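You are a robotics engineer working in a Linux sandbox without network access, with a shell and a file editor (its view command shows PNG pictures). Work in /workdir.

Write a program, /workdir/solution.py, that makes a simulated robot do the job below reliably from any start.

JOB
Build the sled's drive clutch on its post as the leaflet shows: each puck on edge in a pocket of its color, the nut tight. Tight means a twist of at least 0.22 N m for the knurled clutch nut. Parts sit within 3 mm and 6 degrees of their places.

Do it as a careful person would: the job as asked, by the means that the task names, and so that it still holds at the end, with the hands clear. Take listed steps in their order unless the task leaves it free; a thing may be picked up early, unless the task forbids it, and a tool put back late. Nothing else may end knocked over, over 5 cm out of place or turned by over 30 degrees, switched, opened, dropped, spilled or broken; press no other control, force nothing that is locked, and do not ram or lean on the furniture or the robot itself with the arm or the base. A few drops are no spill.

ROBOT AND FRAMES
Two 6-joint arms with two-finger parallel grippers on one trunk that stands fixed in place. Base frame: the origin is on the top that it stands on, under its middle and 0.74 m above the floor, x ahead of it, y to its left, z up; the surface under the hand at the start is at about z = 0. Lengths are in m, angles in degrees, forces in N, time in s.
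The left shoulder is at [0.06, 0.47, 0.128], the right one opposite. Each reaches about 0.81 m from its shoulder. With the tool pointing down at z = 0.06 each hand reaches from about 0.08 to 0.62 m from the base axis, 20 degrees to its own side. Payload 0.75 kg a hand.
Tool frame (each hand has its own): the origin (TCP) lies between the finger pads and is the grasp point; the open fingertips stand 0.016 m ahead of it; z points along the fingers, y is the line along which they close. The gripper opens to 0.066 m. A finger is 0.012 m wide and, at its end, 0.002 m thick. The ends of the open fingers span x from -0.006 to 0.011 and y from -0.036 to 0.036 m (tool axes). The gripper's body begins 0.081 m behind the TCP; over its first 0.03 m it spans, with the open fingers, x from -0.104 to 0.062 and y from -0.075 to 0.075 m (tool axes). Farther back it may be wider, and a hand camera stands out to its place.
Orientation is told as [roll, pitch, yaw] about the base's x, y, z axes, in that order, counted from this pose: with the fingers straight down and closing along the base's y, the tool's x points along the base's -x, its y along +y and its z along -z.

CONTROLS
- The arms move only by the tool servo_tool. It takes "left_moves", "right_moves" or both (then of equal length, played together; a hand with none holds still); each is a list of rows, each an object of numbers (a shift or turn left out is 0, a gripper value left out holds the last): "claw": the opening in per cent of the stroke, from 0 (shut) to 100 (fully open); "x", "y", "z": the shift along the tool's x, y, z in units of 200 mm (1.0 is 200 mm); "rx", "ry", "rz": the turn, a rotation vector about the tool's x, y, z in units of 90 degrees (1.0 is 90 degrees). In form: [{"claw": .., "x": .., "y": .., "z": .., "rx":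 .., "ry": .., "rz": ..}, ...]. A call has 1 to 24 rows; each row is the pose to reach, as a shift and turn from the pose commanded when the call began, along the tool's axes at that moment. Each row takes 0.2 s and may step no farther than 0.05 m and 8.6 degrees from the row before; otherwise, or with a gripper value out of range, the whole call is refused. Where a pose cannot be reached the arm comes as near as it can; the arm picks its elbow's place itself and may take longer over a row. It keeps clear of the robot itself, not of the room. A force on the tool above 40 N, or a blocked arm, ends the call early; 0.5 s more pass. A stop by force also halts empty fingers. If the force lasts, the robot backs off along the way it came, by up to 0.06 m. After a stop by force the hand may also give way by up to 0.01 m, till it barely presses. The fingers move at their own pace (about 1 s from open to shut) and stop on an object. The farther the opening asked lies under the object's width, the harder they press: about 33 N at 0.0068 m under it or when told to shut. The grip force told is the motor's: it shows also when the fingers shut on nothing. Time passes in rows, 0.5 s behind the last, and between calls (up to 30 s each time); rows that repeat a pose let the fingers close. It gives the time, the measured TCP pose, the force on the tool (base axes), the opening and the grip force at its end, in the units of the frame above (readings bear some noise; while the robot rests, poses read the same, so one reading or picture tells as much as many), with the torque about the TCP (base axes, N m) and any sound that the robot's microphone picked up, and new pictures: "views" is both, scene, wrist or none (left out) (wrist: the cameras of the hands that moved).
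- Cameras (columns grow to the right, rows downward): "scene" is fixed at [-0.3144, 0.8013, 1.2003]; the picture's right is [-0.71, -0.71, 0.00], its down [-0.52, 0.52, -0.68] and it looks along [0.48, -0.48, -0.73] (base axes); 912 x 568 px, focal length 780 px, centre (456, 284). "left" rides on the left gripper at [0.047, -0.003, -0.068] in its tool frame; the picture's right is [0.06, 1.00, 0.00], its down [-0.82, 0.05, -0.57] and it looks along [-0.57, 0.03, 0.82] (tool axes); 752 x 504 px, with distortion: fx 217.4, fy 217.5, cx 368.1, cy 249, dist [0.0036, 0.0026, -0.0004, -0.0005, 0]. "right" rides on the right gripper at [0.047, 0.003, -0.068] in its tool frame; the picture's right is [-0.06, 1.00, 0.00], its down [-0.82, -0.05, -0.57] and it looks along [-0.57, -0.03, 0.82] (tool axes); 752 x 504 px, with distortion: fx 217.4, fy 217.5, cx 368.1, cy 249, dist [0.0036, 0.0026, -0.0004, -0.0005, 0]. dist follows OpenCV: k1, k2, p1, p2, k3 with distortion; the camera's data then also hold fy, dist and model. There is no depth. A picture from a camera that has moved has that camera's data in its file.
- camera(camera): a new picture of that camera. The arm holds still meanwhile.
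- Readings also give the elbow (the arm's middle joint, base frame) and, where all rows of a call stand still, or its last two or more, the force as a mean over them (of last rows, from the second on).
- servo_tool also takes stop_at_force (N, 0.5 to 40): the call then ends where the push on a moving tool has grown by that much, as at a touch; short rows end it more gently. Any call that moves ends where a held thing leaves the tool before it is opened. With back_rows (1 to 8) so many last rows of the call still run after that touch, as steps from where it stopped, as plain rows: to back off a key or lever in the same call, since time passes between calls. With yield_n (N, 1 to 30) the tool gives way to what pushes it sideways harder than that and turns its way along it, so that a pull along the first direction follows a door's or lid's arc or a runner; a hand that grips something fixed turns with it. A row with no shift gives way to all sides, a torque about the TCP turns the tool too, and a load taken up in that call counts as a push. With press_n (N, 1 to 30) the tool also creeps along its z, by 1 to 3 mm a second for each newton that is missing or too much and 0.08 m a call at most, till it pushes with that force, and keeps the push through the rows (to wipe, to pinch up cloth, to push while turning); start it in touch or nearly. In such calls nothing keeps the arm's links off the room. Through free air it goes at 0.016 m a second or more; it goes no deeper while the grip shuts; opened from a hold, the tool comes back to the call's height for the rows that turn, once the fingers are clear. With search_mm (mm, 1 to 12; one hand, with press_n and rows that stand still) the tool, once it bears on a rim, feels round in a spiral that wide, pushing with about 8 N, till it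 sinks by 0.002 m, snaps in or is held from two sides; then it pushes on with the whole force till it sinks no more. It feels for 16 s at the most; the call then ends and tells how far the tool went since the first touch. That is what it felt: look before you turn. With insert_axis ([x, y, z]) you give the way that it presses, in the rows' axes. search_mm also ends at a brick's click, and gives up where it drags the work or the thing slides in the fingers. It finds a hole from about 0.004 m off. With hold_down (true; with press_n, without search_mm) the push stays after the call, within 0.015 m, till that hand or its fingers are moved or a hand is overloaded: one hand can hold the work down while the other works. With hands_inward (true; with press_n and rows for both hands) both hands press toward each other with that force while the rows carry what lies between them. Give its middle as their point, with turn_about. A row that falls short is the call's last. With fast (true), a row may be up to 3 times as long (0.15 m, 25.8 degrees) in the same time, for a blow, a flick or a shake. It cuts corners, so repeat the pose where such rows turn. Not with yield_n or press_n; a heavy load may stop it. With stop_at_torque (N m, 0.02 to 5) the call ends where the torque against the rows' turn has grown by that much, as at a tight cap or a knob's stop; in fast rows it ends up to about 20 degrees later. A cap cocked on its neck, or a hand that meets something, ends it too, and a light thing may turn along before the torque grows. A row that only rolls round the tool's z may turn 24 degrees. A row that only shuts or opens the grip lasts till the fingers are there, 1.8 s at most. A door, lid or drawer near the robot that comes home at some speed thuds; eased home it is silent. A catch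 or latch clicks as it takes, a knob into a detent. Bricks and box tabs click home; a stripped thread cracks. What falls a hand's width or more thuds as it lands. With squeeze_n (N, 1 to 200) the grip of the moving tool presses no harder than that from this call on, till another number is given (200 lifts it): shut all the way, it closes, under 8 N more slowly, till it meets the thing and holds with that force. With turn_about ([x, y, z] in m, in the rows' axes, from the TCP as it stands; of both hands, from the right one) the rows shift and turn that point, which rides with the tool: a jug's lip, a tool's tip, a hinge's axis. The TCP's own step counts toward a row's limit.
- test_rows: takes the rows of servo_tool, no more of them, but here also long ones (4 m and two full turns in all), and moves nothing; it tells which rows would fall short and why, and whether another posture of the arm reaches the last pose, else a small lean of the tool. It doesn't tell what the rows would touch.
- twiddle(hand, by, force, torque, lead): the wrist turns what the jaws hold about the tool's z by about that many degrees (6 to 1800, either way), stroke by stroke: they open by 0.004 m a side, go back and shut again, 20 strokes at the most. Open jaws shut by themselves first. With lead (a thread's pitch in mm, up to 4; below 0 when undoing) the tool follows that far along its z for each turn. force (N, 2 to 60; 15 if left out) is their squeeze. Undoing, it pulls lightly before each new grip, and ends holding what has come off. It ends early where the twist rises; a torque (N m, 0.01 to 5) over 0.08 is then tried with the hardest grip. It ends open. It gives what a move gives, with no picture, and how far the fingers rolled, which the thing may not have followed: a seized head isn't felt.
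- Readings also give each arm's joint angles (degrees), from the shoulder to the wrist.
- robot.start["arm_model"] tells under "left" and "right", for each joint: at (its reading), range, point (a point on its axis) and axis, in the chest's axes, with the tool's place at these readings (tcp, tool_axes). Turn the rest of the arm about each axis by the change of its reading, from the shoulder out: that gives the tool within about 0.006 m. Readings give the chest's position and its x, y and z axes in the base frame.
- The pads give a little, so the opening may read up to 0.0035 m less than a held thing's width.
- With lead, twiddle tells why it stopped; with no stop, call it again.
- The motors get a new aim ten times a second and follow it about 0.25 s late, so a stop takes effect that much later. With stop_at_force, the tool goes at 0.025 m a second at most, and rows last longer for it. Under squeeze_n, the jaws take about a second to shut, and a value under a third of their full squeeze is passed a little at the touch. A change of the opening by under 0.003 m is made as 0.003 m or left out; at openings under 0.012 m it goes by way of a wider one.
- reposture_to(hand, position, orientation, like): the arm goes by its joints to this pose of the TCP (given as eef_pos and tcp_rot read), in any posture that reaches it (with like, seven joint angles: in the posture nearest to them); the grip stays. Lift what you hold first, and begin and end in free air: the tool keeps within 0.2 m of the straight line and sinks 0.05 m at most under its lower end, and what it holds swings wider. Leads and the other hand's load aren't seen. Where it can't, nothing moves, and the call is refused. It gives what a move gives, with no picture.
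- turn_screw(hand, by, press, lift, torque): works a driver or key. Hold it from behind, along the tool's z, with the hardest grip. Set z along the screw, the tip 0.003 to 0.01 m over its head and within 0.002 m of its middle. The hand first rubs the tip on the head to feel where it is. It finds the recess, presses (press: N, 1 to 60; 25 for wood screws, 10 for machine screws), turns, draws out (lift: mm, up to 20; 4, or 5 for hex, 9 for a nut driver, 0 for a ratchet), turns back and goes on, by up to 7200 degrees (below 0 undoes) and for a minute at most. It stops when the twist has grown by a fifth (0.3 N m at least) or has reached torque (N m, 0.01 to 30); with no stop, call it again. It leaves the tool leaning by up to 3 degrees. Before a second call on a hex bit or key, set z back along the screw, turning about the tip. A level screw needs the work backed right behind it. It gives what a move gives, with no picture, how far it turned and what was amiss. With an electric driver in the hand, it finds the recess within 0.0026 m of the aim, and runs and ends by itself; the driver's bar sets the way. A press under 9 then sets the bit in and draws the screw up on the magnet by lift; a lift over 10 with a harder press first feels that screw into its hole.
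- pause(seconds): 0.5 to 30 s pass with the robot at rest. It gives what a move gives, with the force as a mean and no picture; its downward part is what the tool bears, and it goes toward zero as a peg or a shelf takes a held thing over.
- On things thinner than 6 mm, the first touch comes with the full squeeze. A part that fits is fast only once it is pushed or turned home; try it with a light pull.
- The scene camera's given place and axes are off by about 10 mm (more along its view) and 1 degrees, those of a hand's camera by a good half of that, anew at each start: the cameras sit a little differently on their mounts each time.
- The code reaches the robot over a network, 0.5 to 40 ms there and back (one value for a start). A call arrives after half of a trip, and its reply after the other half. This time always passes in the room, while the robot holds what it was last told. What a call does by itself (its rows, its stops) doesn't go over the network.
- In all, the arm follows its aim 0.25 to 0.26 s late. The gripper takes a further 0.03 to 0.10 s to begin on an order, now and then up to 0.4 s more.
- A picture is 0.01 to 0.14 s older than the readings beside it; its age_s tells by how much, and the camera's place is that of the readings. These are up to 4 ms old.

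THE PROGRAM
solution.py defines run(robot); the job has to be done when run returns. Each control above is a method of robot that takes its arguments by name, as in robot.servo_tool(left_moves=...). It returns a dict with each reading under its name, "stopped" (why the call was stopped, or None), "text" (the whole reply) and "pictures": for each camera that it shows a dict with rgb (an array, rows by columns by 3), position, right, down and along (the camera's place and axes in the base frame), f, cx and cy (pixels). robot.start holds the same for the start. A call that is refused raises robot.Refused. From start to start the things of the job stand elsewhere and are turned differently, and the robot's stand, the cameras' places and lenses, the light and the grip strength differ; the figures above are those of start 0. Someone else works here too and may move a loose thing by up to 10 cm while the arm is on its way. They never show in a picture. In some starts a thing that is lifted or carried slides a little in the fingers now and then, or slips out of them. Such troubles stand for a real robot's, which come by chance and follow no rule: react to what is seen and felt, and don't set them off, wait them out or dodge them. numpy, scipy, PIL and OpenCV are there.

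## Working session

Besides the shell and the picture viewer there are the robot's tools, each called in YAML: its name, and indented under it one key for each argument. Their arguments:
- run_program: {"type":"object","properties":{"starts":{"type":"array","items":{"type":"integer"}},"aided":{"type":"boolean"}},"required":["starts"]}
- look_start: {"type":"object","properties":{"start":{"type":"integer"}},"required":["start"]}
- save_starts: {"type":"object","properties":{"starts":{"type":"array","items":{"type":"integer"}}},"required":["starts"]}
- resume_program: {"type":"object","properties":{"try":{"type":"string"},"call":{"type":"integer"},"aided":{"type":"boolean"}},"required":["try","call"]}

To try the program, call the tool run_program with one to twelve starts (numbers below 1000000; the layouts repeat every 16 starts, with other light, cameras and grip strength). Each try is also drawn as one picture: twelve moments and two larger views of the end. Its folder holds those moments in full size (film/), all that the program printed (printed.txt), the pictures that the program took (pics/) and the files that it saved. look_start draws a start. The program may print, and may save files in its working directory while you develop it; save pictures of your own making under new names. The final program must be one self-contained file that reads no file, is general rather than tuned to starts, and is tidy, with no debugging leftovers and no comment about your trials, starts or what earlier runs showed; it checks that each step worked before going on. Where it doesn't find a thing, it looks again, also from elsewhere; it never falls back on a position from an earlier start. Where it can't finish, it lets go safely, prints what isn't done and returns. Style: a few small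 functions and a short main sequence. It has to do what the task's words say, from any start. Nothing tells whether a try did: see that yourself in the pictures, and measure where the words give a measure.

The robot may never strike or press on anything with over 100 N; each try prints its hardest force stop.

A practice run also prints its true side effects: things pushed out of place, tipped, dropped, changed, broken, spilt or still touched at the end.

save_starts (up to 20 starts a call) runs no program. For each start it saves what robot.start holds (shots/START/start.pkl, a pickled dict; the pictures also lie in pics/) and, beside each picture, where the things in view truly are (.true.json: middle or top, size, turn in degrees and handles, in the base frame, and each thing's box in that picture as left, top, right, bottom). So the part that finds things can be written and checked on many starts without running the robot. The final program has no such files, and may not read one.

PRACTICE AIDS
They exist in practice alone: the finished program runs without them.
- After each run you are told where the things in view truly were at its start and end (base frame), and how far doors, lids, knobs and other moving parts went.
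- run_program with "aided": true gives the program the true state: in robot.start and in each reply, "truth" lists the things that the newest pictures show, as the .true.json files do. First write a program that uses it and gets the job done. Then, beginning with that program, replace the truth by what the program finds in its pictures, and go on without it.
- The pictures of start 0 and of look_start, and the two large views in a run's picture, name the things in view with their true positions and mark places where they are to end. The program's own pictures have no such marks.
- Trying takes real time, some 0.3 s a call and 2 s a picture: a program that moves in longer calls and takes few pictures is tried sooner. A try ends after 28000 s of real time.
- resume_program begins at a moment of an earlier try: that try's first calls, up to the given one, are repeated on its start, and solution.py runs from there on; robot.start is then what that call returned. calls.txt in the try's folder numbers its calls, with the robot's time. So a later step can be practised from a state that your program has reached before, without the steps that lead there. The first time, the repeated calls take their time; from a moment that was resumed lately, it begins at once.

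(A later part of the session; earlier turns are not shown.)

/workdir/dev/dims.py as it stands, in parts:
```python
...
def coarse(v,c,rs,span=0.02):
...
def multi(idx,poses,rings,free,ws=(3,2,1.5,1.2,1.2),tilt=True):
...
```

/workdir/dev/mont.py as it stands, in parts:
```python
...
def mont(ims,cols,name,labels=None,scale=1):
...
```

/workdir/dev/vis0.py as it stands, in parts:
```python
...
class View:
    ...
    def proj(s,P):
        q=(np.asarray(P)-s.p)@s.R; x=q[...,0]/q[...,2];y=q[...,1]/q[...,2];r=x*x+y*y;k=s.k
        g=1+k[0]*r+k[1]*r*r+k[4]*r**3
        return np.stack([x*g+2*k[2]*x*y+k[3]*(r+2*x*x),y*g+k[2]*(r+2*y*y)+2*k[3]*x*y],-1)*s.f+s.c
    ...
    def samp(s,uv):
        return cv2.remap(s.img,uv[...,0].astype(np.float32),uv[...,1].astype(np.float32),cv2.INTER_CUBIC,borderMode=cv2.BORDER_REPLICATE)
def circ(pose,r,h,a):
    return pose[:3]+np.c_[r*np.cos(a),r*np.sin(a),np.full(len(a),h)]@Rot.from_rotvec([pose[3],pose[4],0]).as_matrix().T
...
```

View /workdir/v/a.png

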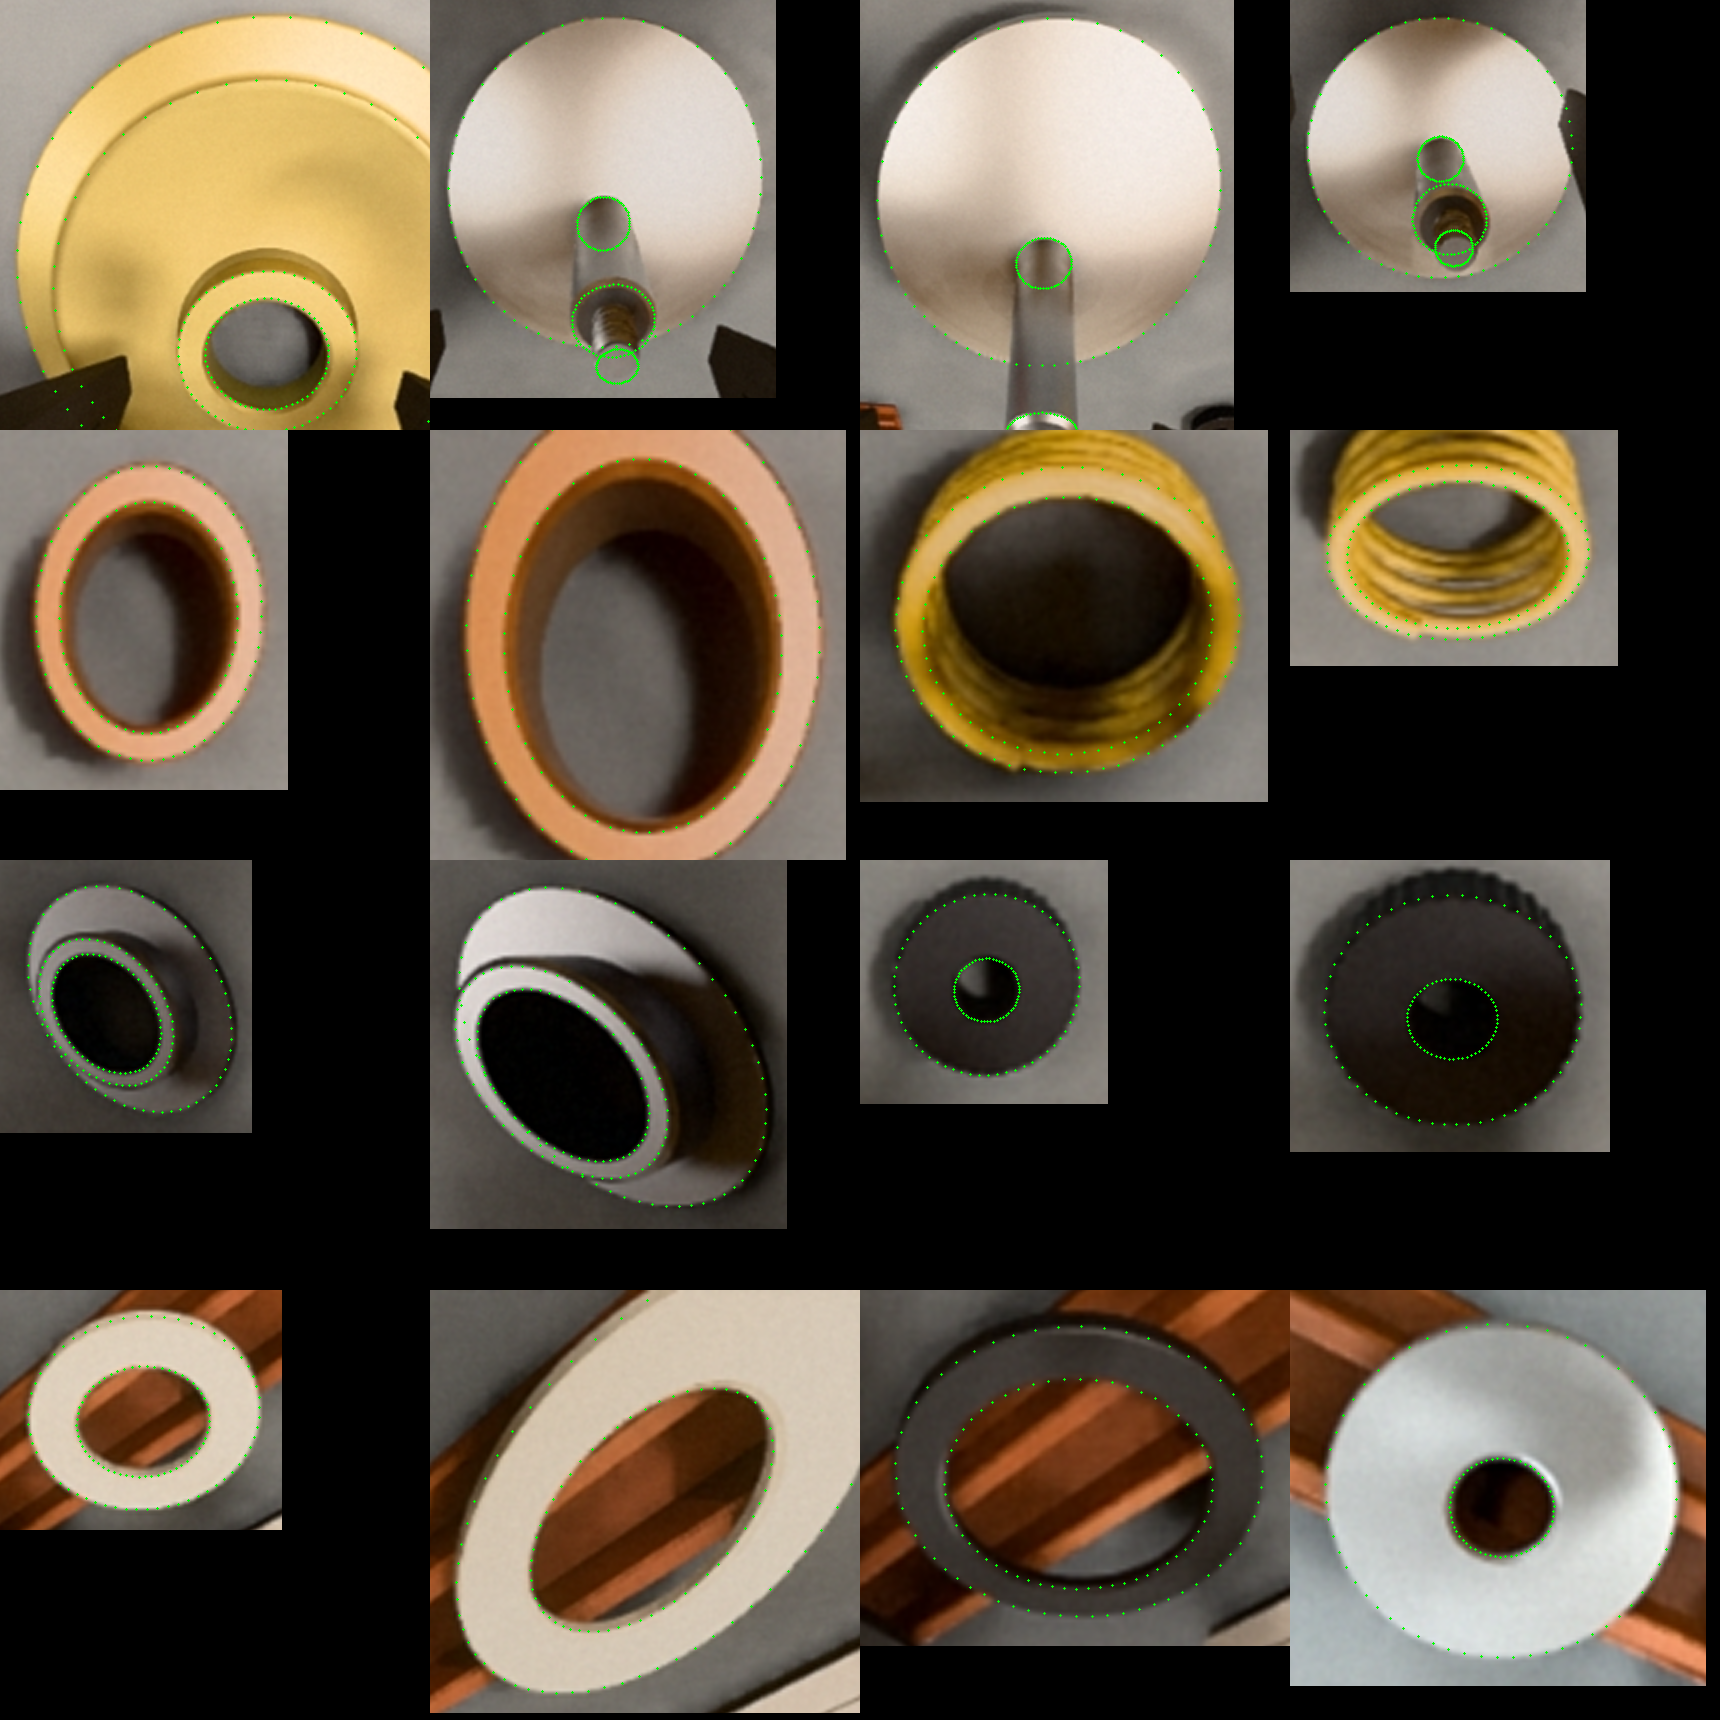

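```bash
cd /workdir
cat > dev/kin0.py <<'E'
import numpy as np, pickle, time
from scipy.spatial.transform import Rotation as Rot
R0=np.diag([-1.,1,-1])
def rpy(r,p,y): return Rot.from_euler('xyz',[r,p,y],degrees=True).as_matrix()@R0
def rot(ax,a): return Rot.from_euler(ax,a).as_matrix()
SH={'left':np.array([.06,.47,.128]),'right':np.array([.06,-.47,.128])}
L1,L2,L3=0.3059,0.300,0.1997
def fk(h,q):
    """q: azimuth, upper arm from vertical, forearm bend, roll, pitch, roll"""
    A=rot('ZY',q[:2]);B=A@rot('Y',[q[2]])[0] if False else A@Rot.from_rotvec([0,q[2],0]).as_matrix();C=B@rot('ZYZ',q[3:])
    return SH[h]+L1*A[:,2]+L2*B[:,2]+L3*C[:,2],C
def ik(h,p,R):
    w=p-L3*R[:,2]-SH[h];d=np.linalg.norm(w)
    e=np.arccos(np.clip((d*d-L1*L1-L2*L2)/(2*L1*L2),-1,1))
    q=[np.arctan2(w[1],w[0]),np.arctan2(np.hypot(w[0],w[1]),w[2])-np.arctan2(L2*np.sin(e),L1+L2*np.cos(e)),e]
    return np.r_[q,Rot.from_matrix(rot('ZY',[q[0],q[1]+e]).T@R).as_euler('ZYZ')]
E
cat dev/kin0.py > solution.py; cat >> solution.py <<'E'
def run(robot):
    h='left';log=[];rng=np.random.default_rng(0)
    st={}
    def rec(r,pic=None):
        p=np.array(r[h+'_eef_pos']);R=rpy(*r[h+'_tcp_rot'])
        log.append(dict(cmd=ik(h,st['p'],st['R']),q=ik(h,p,R),r={k:v for k,v in r.items() if k not in('pictures','truth')},pic=r.get('pictures',{}).get(h)))
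    def move(p,R,views=None,step=0.03,hold=1):
        d=st['R'].T@(p-st['p']); w=Rot.from_matrix(st['R'].T@R).as_rotvec(degrees=True)
        n=int(max(2,np.ceil(np.linalg.norm(d)/step),np.ceil(np.linalg.norm(w)/8)))
        rows=[dict(zip(['x','y','z','rx','ry','rz'],map(float,np.r_[d*i/n/0.2,w*i/n/90]))) for i in list(range(1,n+1))+[n]*hold]
        r=robot.servo_tool(left_moves=rows,**({'views':views} if views else {}));st['p']=np.array(p);st['R']=R;rec(r)
        if r['stopped'] or 'reach' in r['text']: print(r['text'])
    T={t['name']:np.array(t['centre']) for t in robot.start['truth']}
    c=T['sliding sheave']*[1,1,0]
    st['p']=c+[0,0,.2];st['R']=rpy(0,0,0)
    r=robot.reposture_to(hand=h,position=list(map(float,st['p'])),orientation=[0,0,0]);print(r['text']);rec(r)
    for i in range(36):
        yaw=rng.uniform(-70,70);t=rng.uniform(-25,25,2)*(i%3>0)
        R=rpy(t[0]*.6,t[1],yaw)
        p=c+[0,0,rng.uniform(.12,.16)]-R[:,2]*0.02+np.r_[rng.uniform(-.015,.015,2),0]+R[:,0]*-0.01
        move(p,R,'wrist')
    for p in (c+[0,0,.14],np.array([.3,.1,.2]),np.array([.44,.05,.08])):
        move(p*[1,1,0]+[0,0,.22],rpy(0,0,0))
        R=rpy(0,-15*(p[2]<.1),0);move(p,R);q0=ik(h,p,R)
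        for amp in (.3,.6,1,1.5,2,1.5,1,.5,0,-.5,-1,-1.5,-2,-1.5,-1,-.5,0,.5,1):
            move(*fk(h,q0+np.radians(amp)*np.array([1,-1,1,1,1,1])),views='wrist' if p[2]==.14 else None)
        move(p*[1,1,0]+[0,0,.22],R)
    pickle.dump(log,open('log.pkl','wb'))
E
python3 -c "
import sys,pickle;sys.path.insert(0,'dev');from kin0 import *
for s in (0,1,5):
  d=pickle.load(open(f'shots/{s}/start.pkl','rb'))
  for h in ('left','right'):
    p=np.array(d[h+'_eef_pos']);R=rpy(*d[h+'_tcp_rot']);q=ik(h,p,R);print(np.degrees(q).round(2),d[h+'_joint angles'],np.abs(fk(h,q)[0]-p).max())
"
```

```text
[-6.1220e+01  4.3560e+01  1.5010e+01  9.0000e-02  1.2218e+02 -6.1070e+01] [61.2, 32.4, 0.0, 26.1, 0.0, 122.3, 61.1] 5.551115123125783e-17
[ 5.985e+01  2.514e+01  4.503e+01 -4.000e-02  1.105e+02  5.983e+01] [59.8, 13.9, 0.0, 56.3, 0.0, 110.5, 59.8] 5.551115123125783e-17
[ 1.6000e-01  9.0500e+00  6.6570e+01 -1.0000e-01  1.0488e+02  1.3000e-01] [-0.1, -2.2, 0.0, 77.8, 0.1, 104.9, -0.2] 1.1102230246251565e-16
[ 48.9    5.81  69.44   0.11 105.24  48.72] [48.9, -5.5, 0.0, 80.8, 0.2, 105.2, 48.7] 5.551115123125783e-17
[-4.988e+01  1.950e+01  5.274e+01  2.000e-02  1.084e+02 -4.987e+01] [49.9, 8.2, 0.0, 64.0, 0.0, 108.4, 49.8] 1.1102230246251565e-16
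[ 6.1400e+01  4.7340e+01  7.8600e+00 -3.0000e-02  1.2547e+02  6.1280e+01] [61.4, 36.2, 0.0, 19.0, 0.0, 125.6, 61.3] 1.6653345369377348e-16
```

run_program:
  starts: [10]
  aided: true

```text
start 10: the program ran to its end; ended at 163 s after 103 calls; force stops 0; side effects: none; picture: runs/005_start10/film.png
truly, at the start (base frame, m): bronze bushing middle [0.198, 0.333, 0.011], turned -23.0 degrees; white thrust washer middle [0.465, 0.045, 0.016], turned -90.0 degrees; sliding sheave middle [0.305, 0.494, 0.026], turned -166.0 degrees; black spring seat middle [0.465, -0.03, 0.016], turned -90.0 degrees; black spring seat middle [0.465, -0.105, 0.016], turned -90.0 degrees; yellow clutch spring middle [0.267, 0.343, 0.012], turned -87.0 degrees; red clutch puck middle [0.255, 0.045, 0.019], turned -180.0 degrees; blue clutch puck middle [0.255, -0.051, 0.019], turned -180.0 degrees; red clutch puck middle [0.255, -0.003, 0.019], turned -180.0 degrees; blue clutch puck middle [0.255, -0.147, 0.019], turned -180.0 degrees; red clutch puck middle [0.255, -0.099, 0.019], turned -180.0 degrees; blue clutch puck middle [0.255, -0.195, 0.019], turned -180.0 degrees; stepped steel collar middle [0.164, 0.236, 0.009], turned -19.0 degrees; clutch cover middle [0.535, 0.545, 0.008], turned -180.0 degrees; steel clutch washer middle [0.465, -0.175, 0.016], turned -90.0 degrees; knurled clutch nut middle [0.439, 0.327, 0.008], turned 165.0 degrees
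truly, at the end (base frame, m): bronze bushing middle [0.198, 0.333, 0.011], turned -23.0 degrees; white thrust washer middle [0.465, 0.045, 0.016], turned -90.0 degrees; sliding sheave middle [0.305, 0.494, 0.026], turned -166.0 degrees; black spring seat middle [0.465, -0.03, 0.016], turned -90.0 degrees; black spring seat middle [0.465, -0.105, 0.016], turned -90.0 degrees; yellow clutch spring middle [0.267, 0.343, 0.012], turned -87.0 degrees; red clutch puck middle [0.255, 0.045, 0.019], turned -180.0 degrees; blue clutch puck middle [0.255, -0.051, 0.019], turned -180.0 degrees; red clutch puck middle [0.255, -0.003, 0.019], turned -180.0 degrees; blue clutch puck middle [0.255, -0.147, 0.019], turned -180.0 degrees; red clutch puck middle [0.255, -0.099, 0.019], turned -180.0 degrees; blue clutch puck middle [0.255, -0.195, 0.019], turned -180.0 degrees; stepped steel collar middle [0.164, 0.236, 0.009], turned -19.0 degrees; clutch cover middle [0.535, 0.545, 0.008], turned -180.0 degrees; steel clutch washer middle [0.465, -0.175, 0.016], turned -90.0 degrees; knurled clutch nut middle [0.439, 0.327, 0.008], turned 165.0 degrees
time: 1.6
left_eef_pos: [0.3068, 0.493, 0.1952]
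left_tcp_rot: [-0.1, 1.1, 0.1]
left_contact_force: [5.1, 1.0, 3.0]
left_wrist_torque: [-0.06, 0.13, -0.01]
left_opening: 0.066
left_grasp_force: 0.0
left_joint angles: [-5.3, -19.9, 0.0, 116.7, 0.0, 84.4, -5.3]
left_elbow: [0.014, 0.4659, 0.4298]
right_eef_pos: [0.3007, -0.4699, 0.3262]
right_tcp_rot: [-0.1, 0.3, -0.1]
right_contact_force: [-0.7, -1.0, -0.5]
right_wrist_torque: [0.02, 0.04, 0.01]
right_opening: 0.066
right_grasp_force: 0.2
right_joint angles: [0.1, -19.2, 0.0, 90.7, -0.1, 108.9, 0.1]
right_elbow: [0.017, -0.4701, 0.4309]
chest position: [-0.0, 0.0001, 0.1279]
chest axes: [[1.0, 0.0, 0.0], [0.0, 1.0, 0.0], [0.0, 0.0, 1.0]]
time: 138.0
left_eef_pos: [0.3988, 0.0613, 0.215]
left_tcp_rot: [0.7, 0.3, 0.0]
left_contact_force: [-2.9, 2.6, -2.5]
left_wrist_torque: [-0.09, -0.08, 0.04]
left_opening: 0.066
left_grasp_force: 0.1
left_joint angles: [50.4, 49.2, 0.0, 13.9, -0.1, 117.6, 50.3]
left_elbow: [0.2299, 0.265, 0.2791]
left hand out of reach, approached as far as the arm can: row 4 (row 4: the arm is stretched; short by 0.012 m and 0.0 degrees)
right_eef_pos: [0.3007, -0.4699, 0.3262]
right_tcp_rot: [-0.1, 0.3, -0.1]
right_contact_force: [-0.4, -1.1, 0.4]
right_wrist_torque: [-0.03, -0.01, -0.03]
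right_opening: 0.066
right_grasp_force: 0.1
right_joint angles: [0.1, -19.3, 0.0, 90.8, -0.1, 108.8, 0.1]
right_elbow: [0.017, -0.4701, 0.4309]
left joints allow a turn about the tool's z of: [220.0, -120.0]
chest position: [-0.0, 0.0001, 0.1279]
chest axes: [[1.0, 0.0, 0.0], [0.0, 1.0, 0.0], [0.0, 0.0, 1.0]]
```

```bash
cd /workdir; python3 -c "
import pickle,numpy as np
np.set_printoptions(precision=2,suppress=True,linewidth=200,floatmode='fixed',sign=' ')
log=pickle.load(open('runs/005_start10/log.pkl','rb'))
pq=log[0]['q']
for i,l in enumerate(log):
    q=np.degrees(l['q']);c=np.degrees(l['cmd'])
    if i<14 or 37<=i<=58 or 61<=i<=75 or 84<=i<=96: print(i,q[1:3].round(0),'dq',np.degrees(l['q']-pq),'b',c-q,l['r']['left_contact_force'])
    pq=l['q']
"
```

```text
0 [ -9.00 105.00] dq [ 0.00  0.00  0.00  0.00  0.00  0.00] b [ 0.27 -1.17  0.05 -0.00  0.02  0.37] [5.1, 1.0, 3.0]
1 [ -4.00 111.00] dq [  2.90   4.88   5.98   0.06 -11.75 -15.92] b [ 0.33  0.34  0.05 -0.06 -0.61  0.07] [1.1, -0.7, 2.6]
2 [ -3.00 106.00] dq [-10.50   0.58  -5.94   5.85   9.61  -7.37] b [-0.12  0.40 -1.45  0.06  0.76 -0.08] [-4.7, 0.5, -2.5]
3 [ -3.00 112.00] dq [ 23.87   0.41   6.59 -23.93  -7.34  -6.02] b [ 0.19 -0.03  0.11 -0.37 -0.08 -0.06] [0.4, 0.2, 2.6]
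4 [ -4.00 112.00] dq [-16.21  -0.90  -0.24  18.04  -1.33  57.35] b [-0.15 -1.31  0.21 -0.02 -0.56  0.00] [5.2, -0.5, 0.8]
5 [ 11.00  94.00] dq [  5.96  15.02 -18.21  -5.31  26.69 -38.24] b [ 0.08  0.06 -0.78 -0.26  0.03 -0.33] [-5.0, -0.4, -2.7]
6 [-19.00 121.00] dq [-10.00 -30.72  27.10  10.28 -38.14 -21.15] b [-0.29 -1.27  0.26  0.29 -0.26 -0.44] [4.4, -0.6, 1.7]
7 [ -6.00 112.00] dq [ 2.65 13.50 -8.80 -5.03 12.50 31.92] b [ 0.08 -0.07 -0.88  0.04  0.34  0.25] [-4.1, 0.9, -2.4]
8 [-12.00 113.00] dq [ 7.25 -5.64  0.71 -4.72  0.05 -5.99] b [-0.19 -1.54  0.29 -0.07 -0.03 -0.67] [4.1, 2.2, 1.6]
9 [ -4.00 112.00] dq [-24.95   7.96  -0.55  22.23   0.72  40.38] b [-0.09 -0.01  0.25  0.29 -0.22  0.33] [0.7, 0.4, 2.2]
10 [ -8.00 111.00] dq [ 15.02  -4.09  -1.18 -17.26   3.29 -15.73] b [ 0.24 -1.36 -0.66 -0.20  0.13  0.04] [-0.1, -1.3, -4.6]
11 [-16.00 121.00] dq [ 21.75  -8.72  10.19 -21.11 -11.71  20.51] b [ 0.14 -1.43  0.02 -0.25  0.00 -0.06] [4.0, 1.6, 2.1]
12 [-16.00 122.00] dq [-20.58   0.46   1.10  26.42  -6.95  -3.44] b [ 0.21  0.02  0.02 -0.04 -0.28  0.25] [1.3, 0.5, 3.0]
13 [ -5.00 111.00] dq [  5.33  10.48 -11.51  -5.29  15.54 -24.98] b [ 0.42 -0.01 -0.63 -0.24 -0.13  0.03] [-4.5, -0.2, -2.2]
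37 [-10.00 103.00] dq [-17.21   4.90 -15.76  22.12  14.62 -68.52] b [ 0.01  0.27 -0.93 -0.05  0.16  0.01] [-3.7, -0.5, -3.9]
38 [ -7.00 115.00] dq [ -0.07   3.01  12.42   0.06 -15.94  -0.10] b [ 0.08 -0.04 -0.06 -0.10  0.12  0.12] [-0.1, 0.6, 2.9]
39 [ -7.00 116.00] dq [ 0.06  0.01  0.26  0.25  0.12 -0.02] b [ 0.33 -0.35 -0.02 -0.05  0.30  0.44] [0.6, -0.3, 1.0]
40 [ -7.00 116.00] dq [ 0.44 -0.01  0.32  0.06  0.19  0.32] b [ 0.19 -0.64 -0.03  0.19  0.41  0.41] [2.7, -0.8, 0.8]
41 [ -7.00 116.00] dq [ 0.42  0.07  0.30  0.55  0.57  0.76] b [ 0.17 -1.11  0.07  0.04  0.24  0.06] [4.1, 0.1, 0.5]
42 [ -8.00 117.00] dq [ 0.63 -0.56  0.51  0.29  0.51  0.45] b [ 0.05 -1.06  0.05  0.25  0.23  0.11] [5.8, 0.7, 0.2]
43 [ -9.00 117.00] dq [ 0.56 -0.66  0.68  0.72  0.37  0.56] b [-0.01 -0.90 -0.13  0.03  0.36  0.04] [4.9, 1.2, 0.8]
44 [ -9.00 117.00] dq [-0.21  0.00 -0.02 -0.31  0.17 -0.12] b [-0.30 -0.40 -0.61 -0.16 -0.31 -0.33] [-0.7, -0.7, -1.8]
45 [ -8.00 117.00] dq [-0.40  0.14 -0.31 -0.43 -0.58 -0.29] b [-0.40 -0.04 -0.80 -0.23 -0.23 -0.55] [-5.4, -0.3, -1.2]
46 [ -8.00 116.00] dq [-0.67  0.47 -0.58 -0.71 -0.31 -0.57] b [-0.23 -0.01 -0.72 -0.02 -0.42 -0.48] [-4.9, 0.1, -1.7]
47 [ -7.00 116.00] dq [-0.65  0.53 -0.58 -0.29 -0.41 -0.97] b [-0.08 -0.04 -0.64 -0.23 -0.51 -0.01] [-5.3, 0.3, -0.6]
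48 [ -7.00 115.00] dq [-0.37  0.34 -0.34 -0.70 -0.64 -0.25] b [-0.21  0.12 -0.79 -0.02 -0.37 -0.26] [-4.3, 0.6, -0.9]
49 [ -6.00 115.00] dq [-0.77  0.82 -0.61 -0.26 -0.69 -0.58] b [ 0.06 -0.20 -0.68 -0.26 -0.18 -0.17] [-2.6, 0.3, -1.1]
50 [ -6.00 115.00] dq [-0.20  0.29 -0.37 -0.57 -0.39 -0.42] b [-0.23  0.01 -0.81 -0.20 -0.29 -0.26] [-5.3, -0.5, -2.4]
51 [ -5.00 114.00] dq [-0.25  0.48 -0.48 -0.67 -0.47 -0.12] b [-0.48  0.03 -0.84 -0.03 -0.32 -0.64] [-4.8, -0.2, -2.2]
52 [ -5.00 114.00] dq [ 0.00  0.04 -0.02  0.62 -0.15 -0.00] b [ 0.02 -0.51 -0.31 -0.15  0.33 -0.13] [2.4, 0.4, -0.1]
53 [ -5.00 114.00] dq [ 0.62  0.01  0.16  0.28  0.72  0.61] b [-0.10 -1.02  0.03  0.07  0.11 -0.25] [4.9, -0.3, 0.0]
54 [ -6.00 115.00] dq [ 0.33 -0.27  0.46  0.27  0.49  0.14] b [ 0.07 -1.25  0.07  0.30  0.12  0.12] [6.1, 0.5, 1.2]
55 [ -6.00 115.00] dq [ 0.49 -0.65  0.60  0.66  0.30  0.27] b [ 0.09 -1.10 -0.03  0.13  0.32  0.35] [5.1, 0.7, 0.4]
56 [ -7.00 116.00] dq [ 0.66 -0.46  0.48  0.30  0.66  0.96] b [-0.07 -1.14 -0.01  0.33  0.15 -0.12] [4.8, 0.0, 1.1]
57 [ -7.00 116.00] dq [ 0.37 -0.46  0.35  0.79  0.43  0.24] b [ 0.06 -1.18  0.14  0.04  0.23  0.14] [4.2, -0.2, 0.2]
58 [ -9.00 103.00] dq [ -1.02  -1.38 -13.43  -0.95  15.11  -0.74] b [ 0.08 -1.48 -0.72 -0.01  0.09 -0.12] [0.1, -0.1, -3.9]
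61 [ 28.00  63.00] dq [ 0.26  0.03  0.34  0.36 -0.01  0.16] b [ 0.22 -0.39  0.09  0.00 -0.04  0.12] [1.1, -2.4, 2.4]
62 [ 28.00  64.00] dq [ 0.41 -0.02  0.80  0.06  0.02  0.42] b [ 0.11 -0.67 -0.41  0.24  0.24  0.00] [2.0, -3.3, 2.1]
63 [ 28.00  64.00] dq [ 0.25  0.00  0.24  0.51  0.50  0.25] b [ 0.26 -1.08 -0.25  0.14  0.14  0.15] [1.7, -4.4, 2.2]
64 [ 27.00  64.00] dq [ 0.37 -0.08  0.64  0.63  0.35  0.37] b [ 0.39 -1.50 -0.39  0.00  0.29  0.28] [3.6, -6.2, 1.1]
65 [ 27.00  65.00] dq [ 0.51  0.00  0.32  0.46  0.46  0.52] b [ 0.38 -2.00 -0.21  0.05  0.33  0.26] [3.7, -6.5, 0.5]
66 [ 27.00  65.00] dq [-0.11  0.03 -0.08 -0.39 -0.16 -0.01] b [-0.01 -1.53 -0.63 -0.06 -0.00 -0.23] [2.4, -1.0, -0.5]
67 [ 27.00  65.00] dq [-0.43 -0.03 -0.01 -0.23 -0.41 -0.44] b [-0.08 -1.00 -1.12 -0.34 -0.09 -0.29] [-0.3, 1.0, -1.9]
68 [ 27.00  64.00] dq [-0.45 -0.01 -0.77 -0.66  0.01 -0.35] b [-0.12 -0.49 -0.85 -0.17 -0.60 -0.44] [-3.6, 4.7, -2.4]
69 [ 28.00  63.00] dq [-0.45  0.16 -0.55 -0.74 -0.69 -0.56] b [-0.17 -0.15 -0.80  0.06 -0.41 -0.38] [-3.6, 5.7, -2.5]
70 [ 28.00  63.00] dq [-0.40  0.46 -0.25 -0.42 -0.66 -0.40] b [-0.27 -0.11 -1.06 -0.02 -0.24 -0.48] [-3.4, 6.2, -2.4]
71 [ 28.00  63.00] dq [-0.56  0.38 -0.48 -0.50 -0.30 -0.45] b [-0.21  0.01 -1.08 -0.02 -0.44 -0.52] [-4.2, 5.8, -2.8]
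72 [ 29.00  62.00] dq [-0.55  0.73 -0.77 -0.32 -0.50 -1.04] b [-0.16 -0.22 -0.81 -0.20 -0.45  0.02] [-4.0, 6.6, -2.1]
73 [ 30.00  61.00] dq [-0.61  0.67 -0.66 -0.34 -0.40 -0.60] b [-0.06 -0.39 -0.65 -0.35 -0.54  0.12] [-3.5, 6.3, -3.0]
74 [ 30.00  61.00] dq [ 0.27 -0.05  0.05  0.17 -0.10  0.27] b [ 0.17 -0.84 -0.20 -0.02  0.06  0.35] [-0.5, -0.7, 0.5]
75 [ 30.00  61.00] dq [ 0.78  0.11 -0.13  0.14  0.66  0.87] b [-0.11 -1.45  0.43  0.34 -0.10 -0.02] [2.1, -3.4, 0.8]
84 [ 45.00  63.00] dq [ 0.21 -0.45  0.78  0.39  0.00 -0.03] b [  2.75   5.39 -14.17  -0.74   5.53   4.19] [3.5, -6.6, -1.6]
85 [ 45.00  63.00] dq [ 0.53 -0.26  0.15  0.28  0.47  0.53] b [  2.61   5.24 -13.92  -0.62   5.46   4.07] [4.3, -6.9, -2.0]
86 [ 44.00  64.00] dq [ 0.63 -0.44  0.28  0.62  0.59  0.69] b [  2.48   5.18 -13.71  -0.73   5.38   3.88] [5.1, -6.4, -0.6]
87 [ 43.00  65.00] dq [ 0.63 -0.83  0.91  0.16  0.22  0.63] b [  2.36   5.51 -14.12  -0.40   5.66   3.75] [3.4, -6.2, 0.0]
88 [ 43.00  65.00] dq [-0.32 -0.05 -0.01 -0.19  0.04 -0.31] b [  2.17   6.06 -14.61  -0.71   5.12   3.56] [-1.2, 1.5, -1.7]
89 [ 43.00  64.00] dq [-0.58  0.01 -0.58 -0.40 -0.19 -0.58] b [  2.25   6.54 -14.53  -0.82   4.81   3.65] [-3.0, 3.0, -1.5]
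90 [ 43.00  63.00] dq [-0.51 -0.05 -0.59 -0.42 -0.56 -0.60] b [  2.26   7.10 -14.44  -0.89   4.87   3.74] [-4.2, 5.8, -1.0]
91 [ 43.00  63.00] dq [-0.57  0.09 -0.22 -0.36 -0.72 -0.68] b [  2.32   7.51 -14.71  -1.04   5.09   3.92] [-4.3, 5.0, 0.4]
92 [ 44.00  63.00] dq [-0.54  0.58 -0.61 -0.53 -0.17 -0.49] b [  2.36   7.43 -14.60  -1.01   4.76   3.91] [-4.7, 6.9, -0.2]
93 [ 44.00  62.00] dq [-0.56  0.27 -0.17 -0.42 -1.37 -0.30] b [  2.42   7.65 -14.94  -1.09   5.63   3.71] [-3.9, 3.7, 0.5]
94 [ 45.00  62.00] dq [-0.45  0.61 -0.33 -0.59 -0.46 -0.44] b [  2.37   7.54 -15.11  -1.00   5.59   3.65] [-2.6, 5.8, 0.5]
95 [ 45.00  61.00] dq [-0.56  0.62 -0.95 -0.45 -0.18 -0.48] b [  2.42   7.42 -14.66  -1.05   5.27   3.63] [-1.9, 4.3, 0.1]
96 [ 45.00  61.00] dq [ 0.35  0.08 -0.06  0.02  0.02  0.23] b [  2.58   6.84 -14.09  -0.57   5.75   3.90] [3.1, -3.3, 0.6]
```

```bash
cd /workdir; cat > dev/cal1.py <<'E'
import sys
sys.path.insert(0,'dev');import dims;from dims import *
log=[l for l in pickle.load(open('runs/005_start10/log.pkl','rb')) if l['pic'] is not None]
dims.V[:]=[View(l['pic']) for l in log];V=dims.V
rings=[(75,52),(72.2,52),(13.3,49.3),(17.85,51),(71.8,18)]
import io,contextlib
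P=[]
for i in range(len(V)):
    p=coarse(V[i],np.array([.31,.495,-.008]),[(.075,.052),(.072,.052)],.014);p[4]=.03
    with contextlib.redirect_stdout(io.StringIO()):
        p,R=multi([i],[p],[(73.6,52)],[(0,0)],ws=(5,4))
        p,R=multi([i],p,rings,np.zeros((5,2)),ws=(3,2,1.5,1.2))
    P.append(p[0])
P2,R=multi(list(range(0,36,3)),P[0:36:3],rings,[(0,0),(1,0),(1,1),(1,1),(1,1)],ws=(1.2,))
pickle.dump(P,open('dev/cal1.pkl','wb'))
E
time python3 dev/cal1.py
cat > dev/cal2.py <<'E'
import sys
sys.path.insert(0,'dev');from dims import *
log=[l for l in pickle.load(open('runs/005_start10/log.pkl','rb')) if l['pic'] is not None]
V=[View(l['pic']) for l in log];P=pickle.load(open('dev/cal1.pkl','rb'))
def rect(v,p,h,yaw,n=500,s=.0003):
    g=(np.arange(n)-n/2+.5)*s;X,Y=np.meshgrid(g,g)
    Q=p[:3]+np.stack([X,Y,0*X+h],-1)@(Rot.from_rotvec([p[3],p[4],0])*Rot.from_euler('z',yaw)).as_matrix().T
    return v.samp(v.proj(Q))
a=np.linspace(0,2*np.pi,720,endpoint=False);Y=[]
for v,p in zip(V,P):
    c=np.mean([v.samp(v.proj(circ(p,r,.023,a))[None])[0] for r in (.04,.045,.05,.055)],0);d=(c[:,0]-c[:,2])/(c.sum(1)+20)
    Y.append(np.angle((np.clip(d*4,-1,1)*np.exp(3j*a)).sum())/3)
print(np.degrees(Y))
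ims=[np.median([rect(v,p,h,y) for v,p,y in list(zip(V,P,Y))[:36]],0).clip(0,255).astype(np.uint8) for h in (.019,.025,.028,.031)]
mont(ims,4,'v/a.png')
pickle.dump(Y,open('dev/cal2.pkl','wb'))
E
python3 dev/cal2.py
```

```text
rings [[75.   52.  ]
 [72.15 52.  ]
 [13.33 49.24]
 [17.87 51.51]
 [71.71 18.24]] med 0.1973760931257267
0 [308.67 497.89  -9.94] [0.47 2.04]
3 [308.9  491.35  -9.81] [0.29 2.15]
6 [309.16 495.61  -9.79] [0.52 2.09]
9 [308.39 492.88 -10.02] [0.58 2.05]
12 [309.09 493.6   -9.9 ] [0.17 2.1 ]
15 [303.65 502.41  -9.94] [0.28 2.01]
18 [305.41 485.14 -12.82] [-2.23  2.69]
21 [304.78 502.19 -10.15] [0.23 1.93]
24 [308.42 493.37 -10.3 ] [0.3  2.06]
27 [309.17 494.81 -10.29] [0.32 2.03]
30 [304.74 502.9   -9.68] [0.55 2.05]
33 [303.08 503.44  -9.92] [0.41 1.87]
[44.22 44.56 44.31 44.07 44.3  43.8  44.37 44.33 44.76 44.41 43.06 44.29 44.16 44.1  44.59 44.61 44.87 44.58 44.07 44.16 44.37 44.26 44.38 43.87 44.23 43.35
 44.29 44.22 44.13 45.34 44.51 44.72 43.84 43.9  43.75 43.35 44.26 44.2  44.15 44.18 44.26 44.25 44.18 44.22 44.32 44.28 44.4  44.42 44.35 44.35 44.37 44.34
 44.29 44.21 44.2 ]
real	0m14.333s
user	0m14.303s
sys	0m0.597s
```

View /workdir/v/a.png

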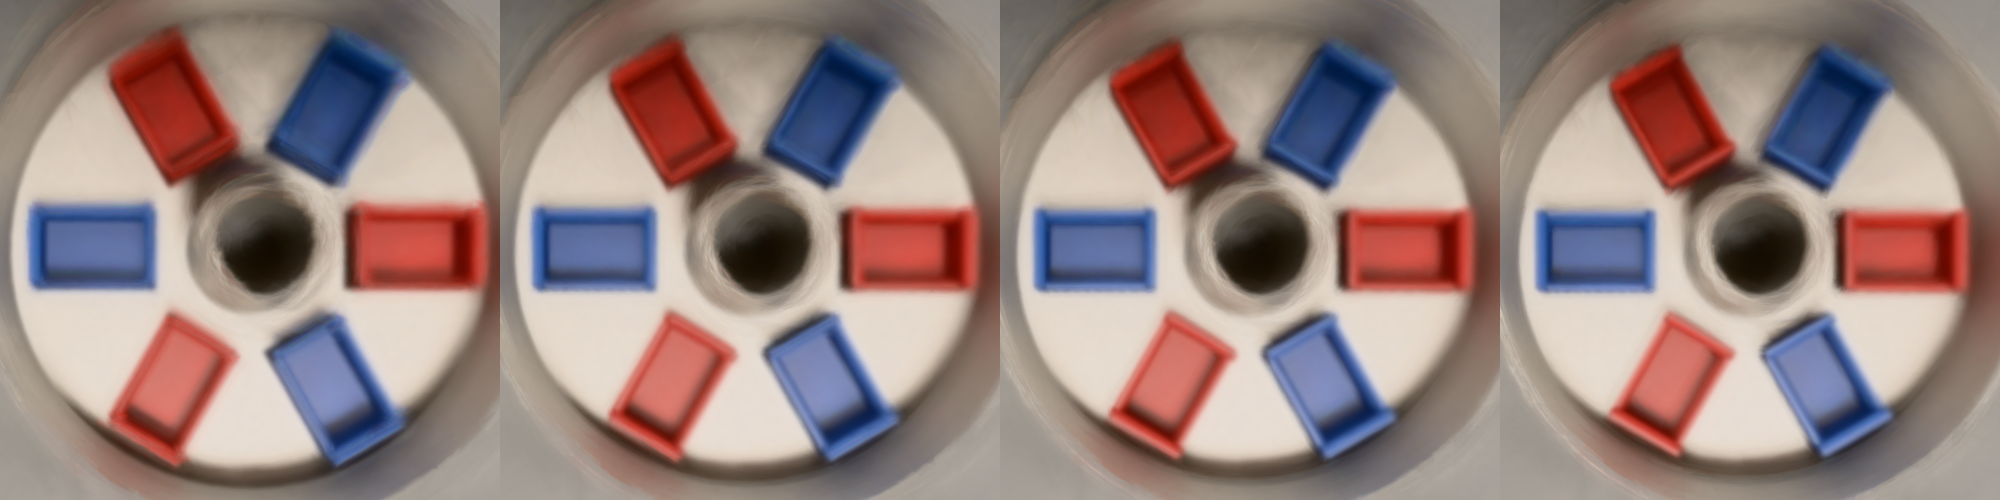

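```bash
cd /workdir; cat > dev/cal3.py <<'E'
import sys
sys.path.insert(0,'dev');from vis0 import *;from kin0 import *
np.set_printoptions(precision=2,suppress=True,linewidth=200,floatmode='fixed',sign=' ')
full=pickle.load(open('runs/005_start10/log.pkl','rb'))
for a,b in zip(full[:-1],full[1:]): b['dq']=b['q']-a['q']
log=[l for l in full if l['pic'] is not None]
V=[View(l['pic']) for l in log];P=pickle.load(open('dev/cal1.pkl','rb'));Y=pickle.load(open('dev/cal2.pkl','rb'))
def T(p,R): M=np.eye(4);M[:3,:3]=R;M[:3,3]=p;return M
def Tv(x): return T(x[:3],Rot.from_rotvec(x[3:]).as_matrix())
obs=[np.linalg.inv(T(v.p,v.R))@T(p[:3],(Rot.from_rotvec([p[3],p[4],0])*Rot.from_euler('z',y)).as_matrix())@T([0,0,.05],np.eye(3)) for v,p,y in zip(V,P,Y)]
mounts=[np.linalg.inv(T(*fk('left',l['q'])))@T(v.p,v.R) for l,v in zip(log,V)]
print(np.mean(mounts,0)*1000,np.std(mounts,0)*1000)
M0=mounts[0]
def res(x,full=False):
    out=[]
    for l,o,M in zip(log,obs,mounts):
        q=l['q'];r3=np.sin(q[1]+q[2]);r2=np.sin(q[1])
        dq=x[:6]+np.array([0,x[12]*(r2*1.5+r3),x[13]*r3,0,0,0])+x[14:20]*np.sign(l['dq'])
        W=T(*fk('left',q+dq))@Tv(x[6:12])@M@o
        e=np.r_[(W[:3,3]-[.305,.494,.05])*1000,np.degrees(Rot.from_matrix(W[:3,:3]).as_rotvec()-[0,0,np.radians(44)])]
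        out.append(e)
    return np.array(out) if full else np.r_[np.ravel(out),x*10]
s=least_squares(res,np.zeros(20),loss='cauchy',f_scale=.3)
print('off',np.degrees(s.x[:6]),'mount',s.x[6:9]*1000,np.degrees(s.x[9:12]),'flex',np.degrees(s.x[12:14]),'lash',np.degrees(s.x[14:]))
r=res(s.x,True);print(np.median(abs(r),0))
for i in list(range(0,36,2))+list(range(36,55)): print(i,r[i],np.sign(log[i]['dq']).astype(int))
E
python3 dev/cal3.py
```

```text
[[  60.38 -817.36 -572.95   46.74]
 [ 998.17   50.35   33.36   -3.30]
 [   1.59 -573.92  818.91  -67.62]
 [   0.00    0.00    0.00 1000.00]] [[ 0.66  0.61  0.87  0.36]
 [ 0.04  0.75  0.93  0.25]
 [ 1.02  0.85  0.59  0.15]
 [ 0.00  0.00  0.00  0.00]]
off [ 0.63 -1.98  3.01 -0.74 -2.29  0.54] mount [  8.88  -0.90 -12.36] [-0.11  0.07  0.54] flex [ 0.67 -1.38] lash [ 0.03 -0.01 -0.02 -0.01  0.01 -0.05]
[ 0.22  0.27  0.10  0.09  0.06  0.12]
0 [-0.30 -0.26  0.04  0.17 -0.03 -0.01] [ 1  1  1  1 -1 -1]
2 [ 0.06 -0.96 -0.55  0.40 -0.04  0.78] [ 1  1  1 -1 -1 -1]
4 [-1.37 -4.48 -0.96 -0.96 -8.28  0.30] [ 1  1 -1 -1  1 -1]
6 [-0.39  0.26  0.04  0.10  0.07  0.22] [ 1  1 -1 -1  1  1]
8 [ 0.09  0.63  0.01  0.19  0.33 -0.03] [-1  1 -1  1  1  1]
10 [ 0.34 -0.40 -0.98  0.12 -0.29 -0.21] [ 1 -1  1 -1 -1  1]
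12 [-0.30 -0.26 -0.03 -0.08  0.11 -0.12] [ 1  1 -1 -1  1 -1]
14 [ 0.26 -0.25  0.08  0.15  0.20  0.05] [-1 -1 -1  1  1  1]
16 [ 0.56  0.35 -0.10  0.20  0.19 -0.07] [-1  1  1  1  1  1]
18 [ 0.65  0.27 -2.85 -2.42  1.64 -0.12] [ 1  1  1 -1 -1  1]
20 [ 0.72 -0.01 -0.02  0.17  0.53  0.04] [-1 -1 -1  1  1  1]
22 [-0.36  0.01 -0.05 -0.22 -0.14 -0.13] [-1 -1  1  1 -1  1]
24 [-0.05 -0.46 -0.28 -0.04 -0.03 -0.01] [-1  1 -1  1  1  1]
26 [ 0.43 -6.59 -0.26  5.96 -2.43  0.94] [ 1  1  1  1 -1 -1]
28 [ 0.15  0.02 -0.13 -0.02 -0.31 -0.48] [-1 -1  1  1  1 -1]
30 [ 0.20  0.26  0.20 -0.00  0.04  0.16] [-1 -1  1 -1 -1 -1]
32 [ 0.87 -0.85  0.07 -0.19  0.45  0.04] [ 1  1 -1 -1  1  1]
34 [ 0.42 -0.42  0.60  0.20  0.64 -0.33] [ 1  1 -1  1  1  1]
36 [-0.01 -0.21  0.25  0.02 -0.00  0.02] [ 1  1  1  1  1 -1]
37 [ 0.08  0.00  0.02 -0.06  0.00  0.07] [ 1 -1  1  1  1  1]
38 [-0.05 -0.24  0.06 -0.07 -0.05  0.00] [ 1  1  1  1  1  1]
39 [ 0.10 -0.27  0.04 -0.07 -0.01  0.02] [ 1 -1  1  1  1  1]
40 [ 0.13 -0.58  0.11  0.01  0.02  0.08] [ 1 -1  1  1  1  1]
41 [ 0.03 -0.85  0.01  0.13 -0.06 -0.09] [-1  1 -1 -1  1 -1]
42 [ 0.14 -0.68  0.03  0.05  0.03 -0.15] [-1  1 -1 -1 -1 -1]
43 [ 0.02 -0.39  0.05 -0.12  0.03 -0.09] [-1  1 -1 -1 -1 -1]
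44 [-0.13 -0.33 -0.07  0.06 -0.00  0.03] [-1  1 -1 -1 -1 -1]
45 [-0.07  0.23  0.15  0.12  0.03  0.02] [-1  1 -1 -1 -1 -1]
46 [ 0.21 -0.16  0.03  0.06 -0.09  0.16] [-1  1 -1 -1 -1 -1]
47 [ 0.17  0.12  0.38  0.09  0.00  0.20] [-1  1 -1 -1 -1 -1]
48 [-0.26  0.29 -0.00  0.08  0.05  0.15] [-1  1 -1 -1 -1 -1]
49 [-0.44  0.29  0.08  0.06  0.05  0.19] [ 1  1 -1  1 -1 -1]
50 [-0.11  0.32  0.07  0.07 -0.03  0.31] [ 1  1  1  1  1  1]
51 [-0.24  0.14  0.25  0.11 -0.03  0.27] [ 1 -1  1  1  1  1]
52 [-0.11  0.42  0.17  0.00  0.01  0.19] [ 1 -1  1  1  1  1]
53 [-0.48  0.07 -0.12 -0.02  0.03  0.10] [ 1 -1  1  1  1  1]
54 [ 0.05 -0.51  0.04  0.03  0.00  0.05] [ 1 -1  1  1  1  1]
```

```bash
cd /workdir
cat dev/kin0.py > solution.py; cat >> solution.py <<'E'
def run(robot):
    h='left';log=[];st={}
    def rec(r,tag):
        p=np.array(r[h+'_eef_pos']);R=rpy(*r[h+'_tcp_rot'])
        log.append(dict(tag=tag,cmd=ik(h,st['p'],st['R']),q=ik(h,p,R),p=p,r={k:v for k,v in r.items() if k not in('pictures','truth')}))
    def path(qs,tag):
        rows=[]
        for q in qs:
            p,R=fk(h,q);rows.append(dict(zip(['x','y','z','rx','ry','rz'],map(float,np.r_[st['R'].T@(p-st['p'])/.2,Rot.from_matrix(st['R'].T@R).as_rotvec(degrees=True)/90]))))
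        r=robot.servo_tool(left_moves=rows);st['p']=p;st['R']=R;rec(r,tag)
    st['p']=np.array([.3,.15,.22]);st['R']=rpy(0,0,0)
    r=robot.reposture_to(hand=h,position=list(map(float,st['p'])),orientation=[0,0,0]);rec(r,'start')
    q0=ik(h,st['p'],st['R']);u=np.radians([1,1,1,1,1,1])
    path([q0+u,q0+2*u],'in');q0=q0+2*u
    for i in range(6): path([q0],'same')
    for i in range(4): path([q0]*12,'samelong')
    for i in range(24): q0=q0+.05*u;path([q0],'creep')
    for i in range(6):
        path([q0-u,q0-2*u],'back');path([q0-u,q0],'again')
    for i in range(6):
        path([q0-u,q0-2*u],'back');path([q0-u*k for k in (1.5,1,.7,.5,.4,.3,.2,.1,.05,0,0)],'slow')
    mid=q0+np.radians([-.2,-.8,-.4,-.15,-.3,-.3])
    for i in range(6): path([mid],'mid')
    for i in range(3): r=robot.pause(seconds=3);rec(r,'pause')
    pickle.dump(log,open('log.pkl','wb'))
E
```

```text
(no output)
```

run_program:
  starts: [3]

```text
start 3: the program ran to its end; ended at 83 s after 69 calls; force stops 0; side effects: none; picture: runs/006_start3/film.png
truly, at the start (base frame, m): bronze bushing middle [0.242, 0.234, 0.011], turned 4.0 degrees; white thrust washer middle [0.515, 0.045, 0.016], turned -90.0 degrees; sliding sheave middle [0.286, 0.399, 0.026], turned -128.0 degrees; black spring seat middle [0.515, -0.03, 0.016], turned -90.0 degrees; black spring seat middle [0.515, -0.105, 0.016], turned -90.0 degrees; yellow clutch spring middle [0.477, 0.192, 0.012], turned 85.0 degrees; red clutch puck middle [0.305, 0.045, 0.019], turned -180.0 degrees; blue clutch puck middle [0.305, -0.051, 0.019], turned -180.0 degrees; red clutch puck middle [0.305, -0.003, 0.019], turned -180.0 degrees; blue clutch puck middle [0.305, -0.147, 0.019], turned -180.0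 degrees; red clutch puck middle [0.305, -0.099, 0.019], turned -180.0 degrees; blue clutch puck middle [0.305, -0.195, 0.019], turned -180.0 degrees; stepped steel collar middle [0.456, -0.275, 0.009], turned 68.0 degrees; clutch cover middle [0.602, 0.528, 0.008], turned 118.0 degrees; steel clutch washer middle [0.515, -0.175, 0.016], turned -90.0 degrees; knurled clutch nut middle [0.294, -0.286, 0.008], turned 61.0 degrees
truly, at the end (base frame, m): bronze bushing middle [0.242, 0.234, 0.011], turned 4.0 degrees; white thrust washer middle [0.515, 0.045, 0.016], turned -90.0 degrees; sliding sheave middle [0.286, 0.399, 0.026], turned -128.0 degrees; black spring seat middle [0.515, -0.03, 0.016], turned -90.0 degrees; black spring seat middle [0.515, -0.105, 0.016], turned -90.0 degrees; yellow clutch spring middle [0.477, 0.192, 0.012], turned 85.0 degrees; red clutch puck middle [0.305, 0.045, 0.019], turned -180.0 degrees; blue clutch puck middle [0.305, -0.051, 0.019], turned -180.0 degrees; red clutch puck middle [0.305, -0.003, 0.019], turned -180.0 degrees; blue clutch puck middle [0.305, -0.147, 0.019], turned -180.0 degrees; red clutch puck middle [0.305, -0.099, 0.019], turned -180.0 degrees; blue clutch puck middle [0.305, -0.195, 0.019], turned -180.0 degrees; stepped steel collar middle [0.456, -0.275, 0.009], turned 68.0 degrees; clutch cover middle [0.602, 0.528, 0.008], turned 118.0 degrees; steel clutch washer middle [0.515, -0.175, 0.016], turned -90.0 degrees; knurled clutch nut middle [0.294, -0.286, 0.008], turned 61.0 degrees
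```

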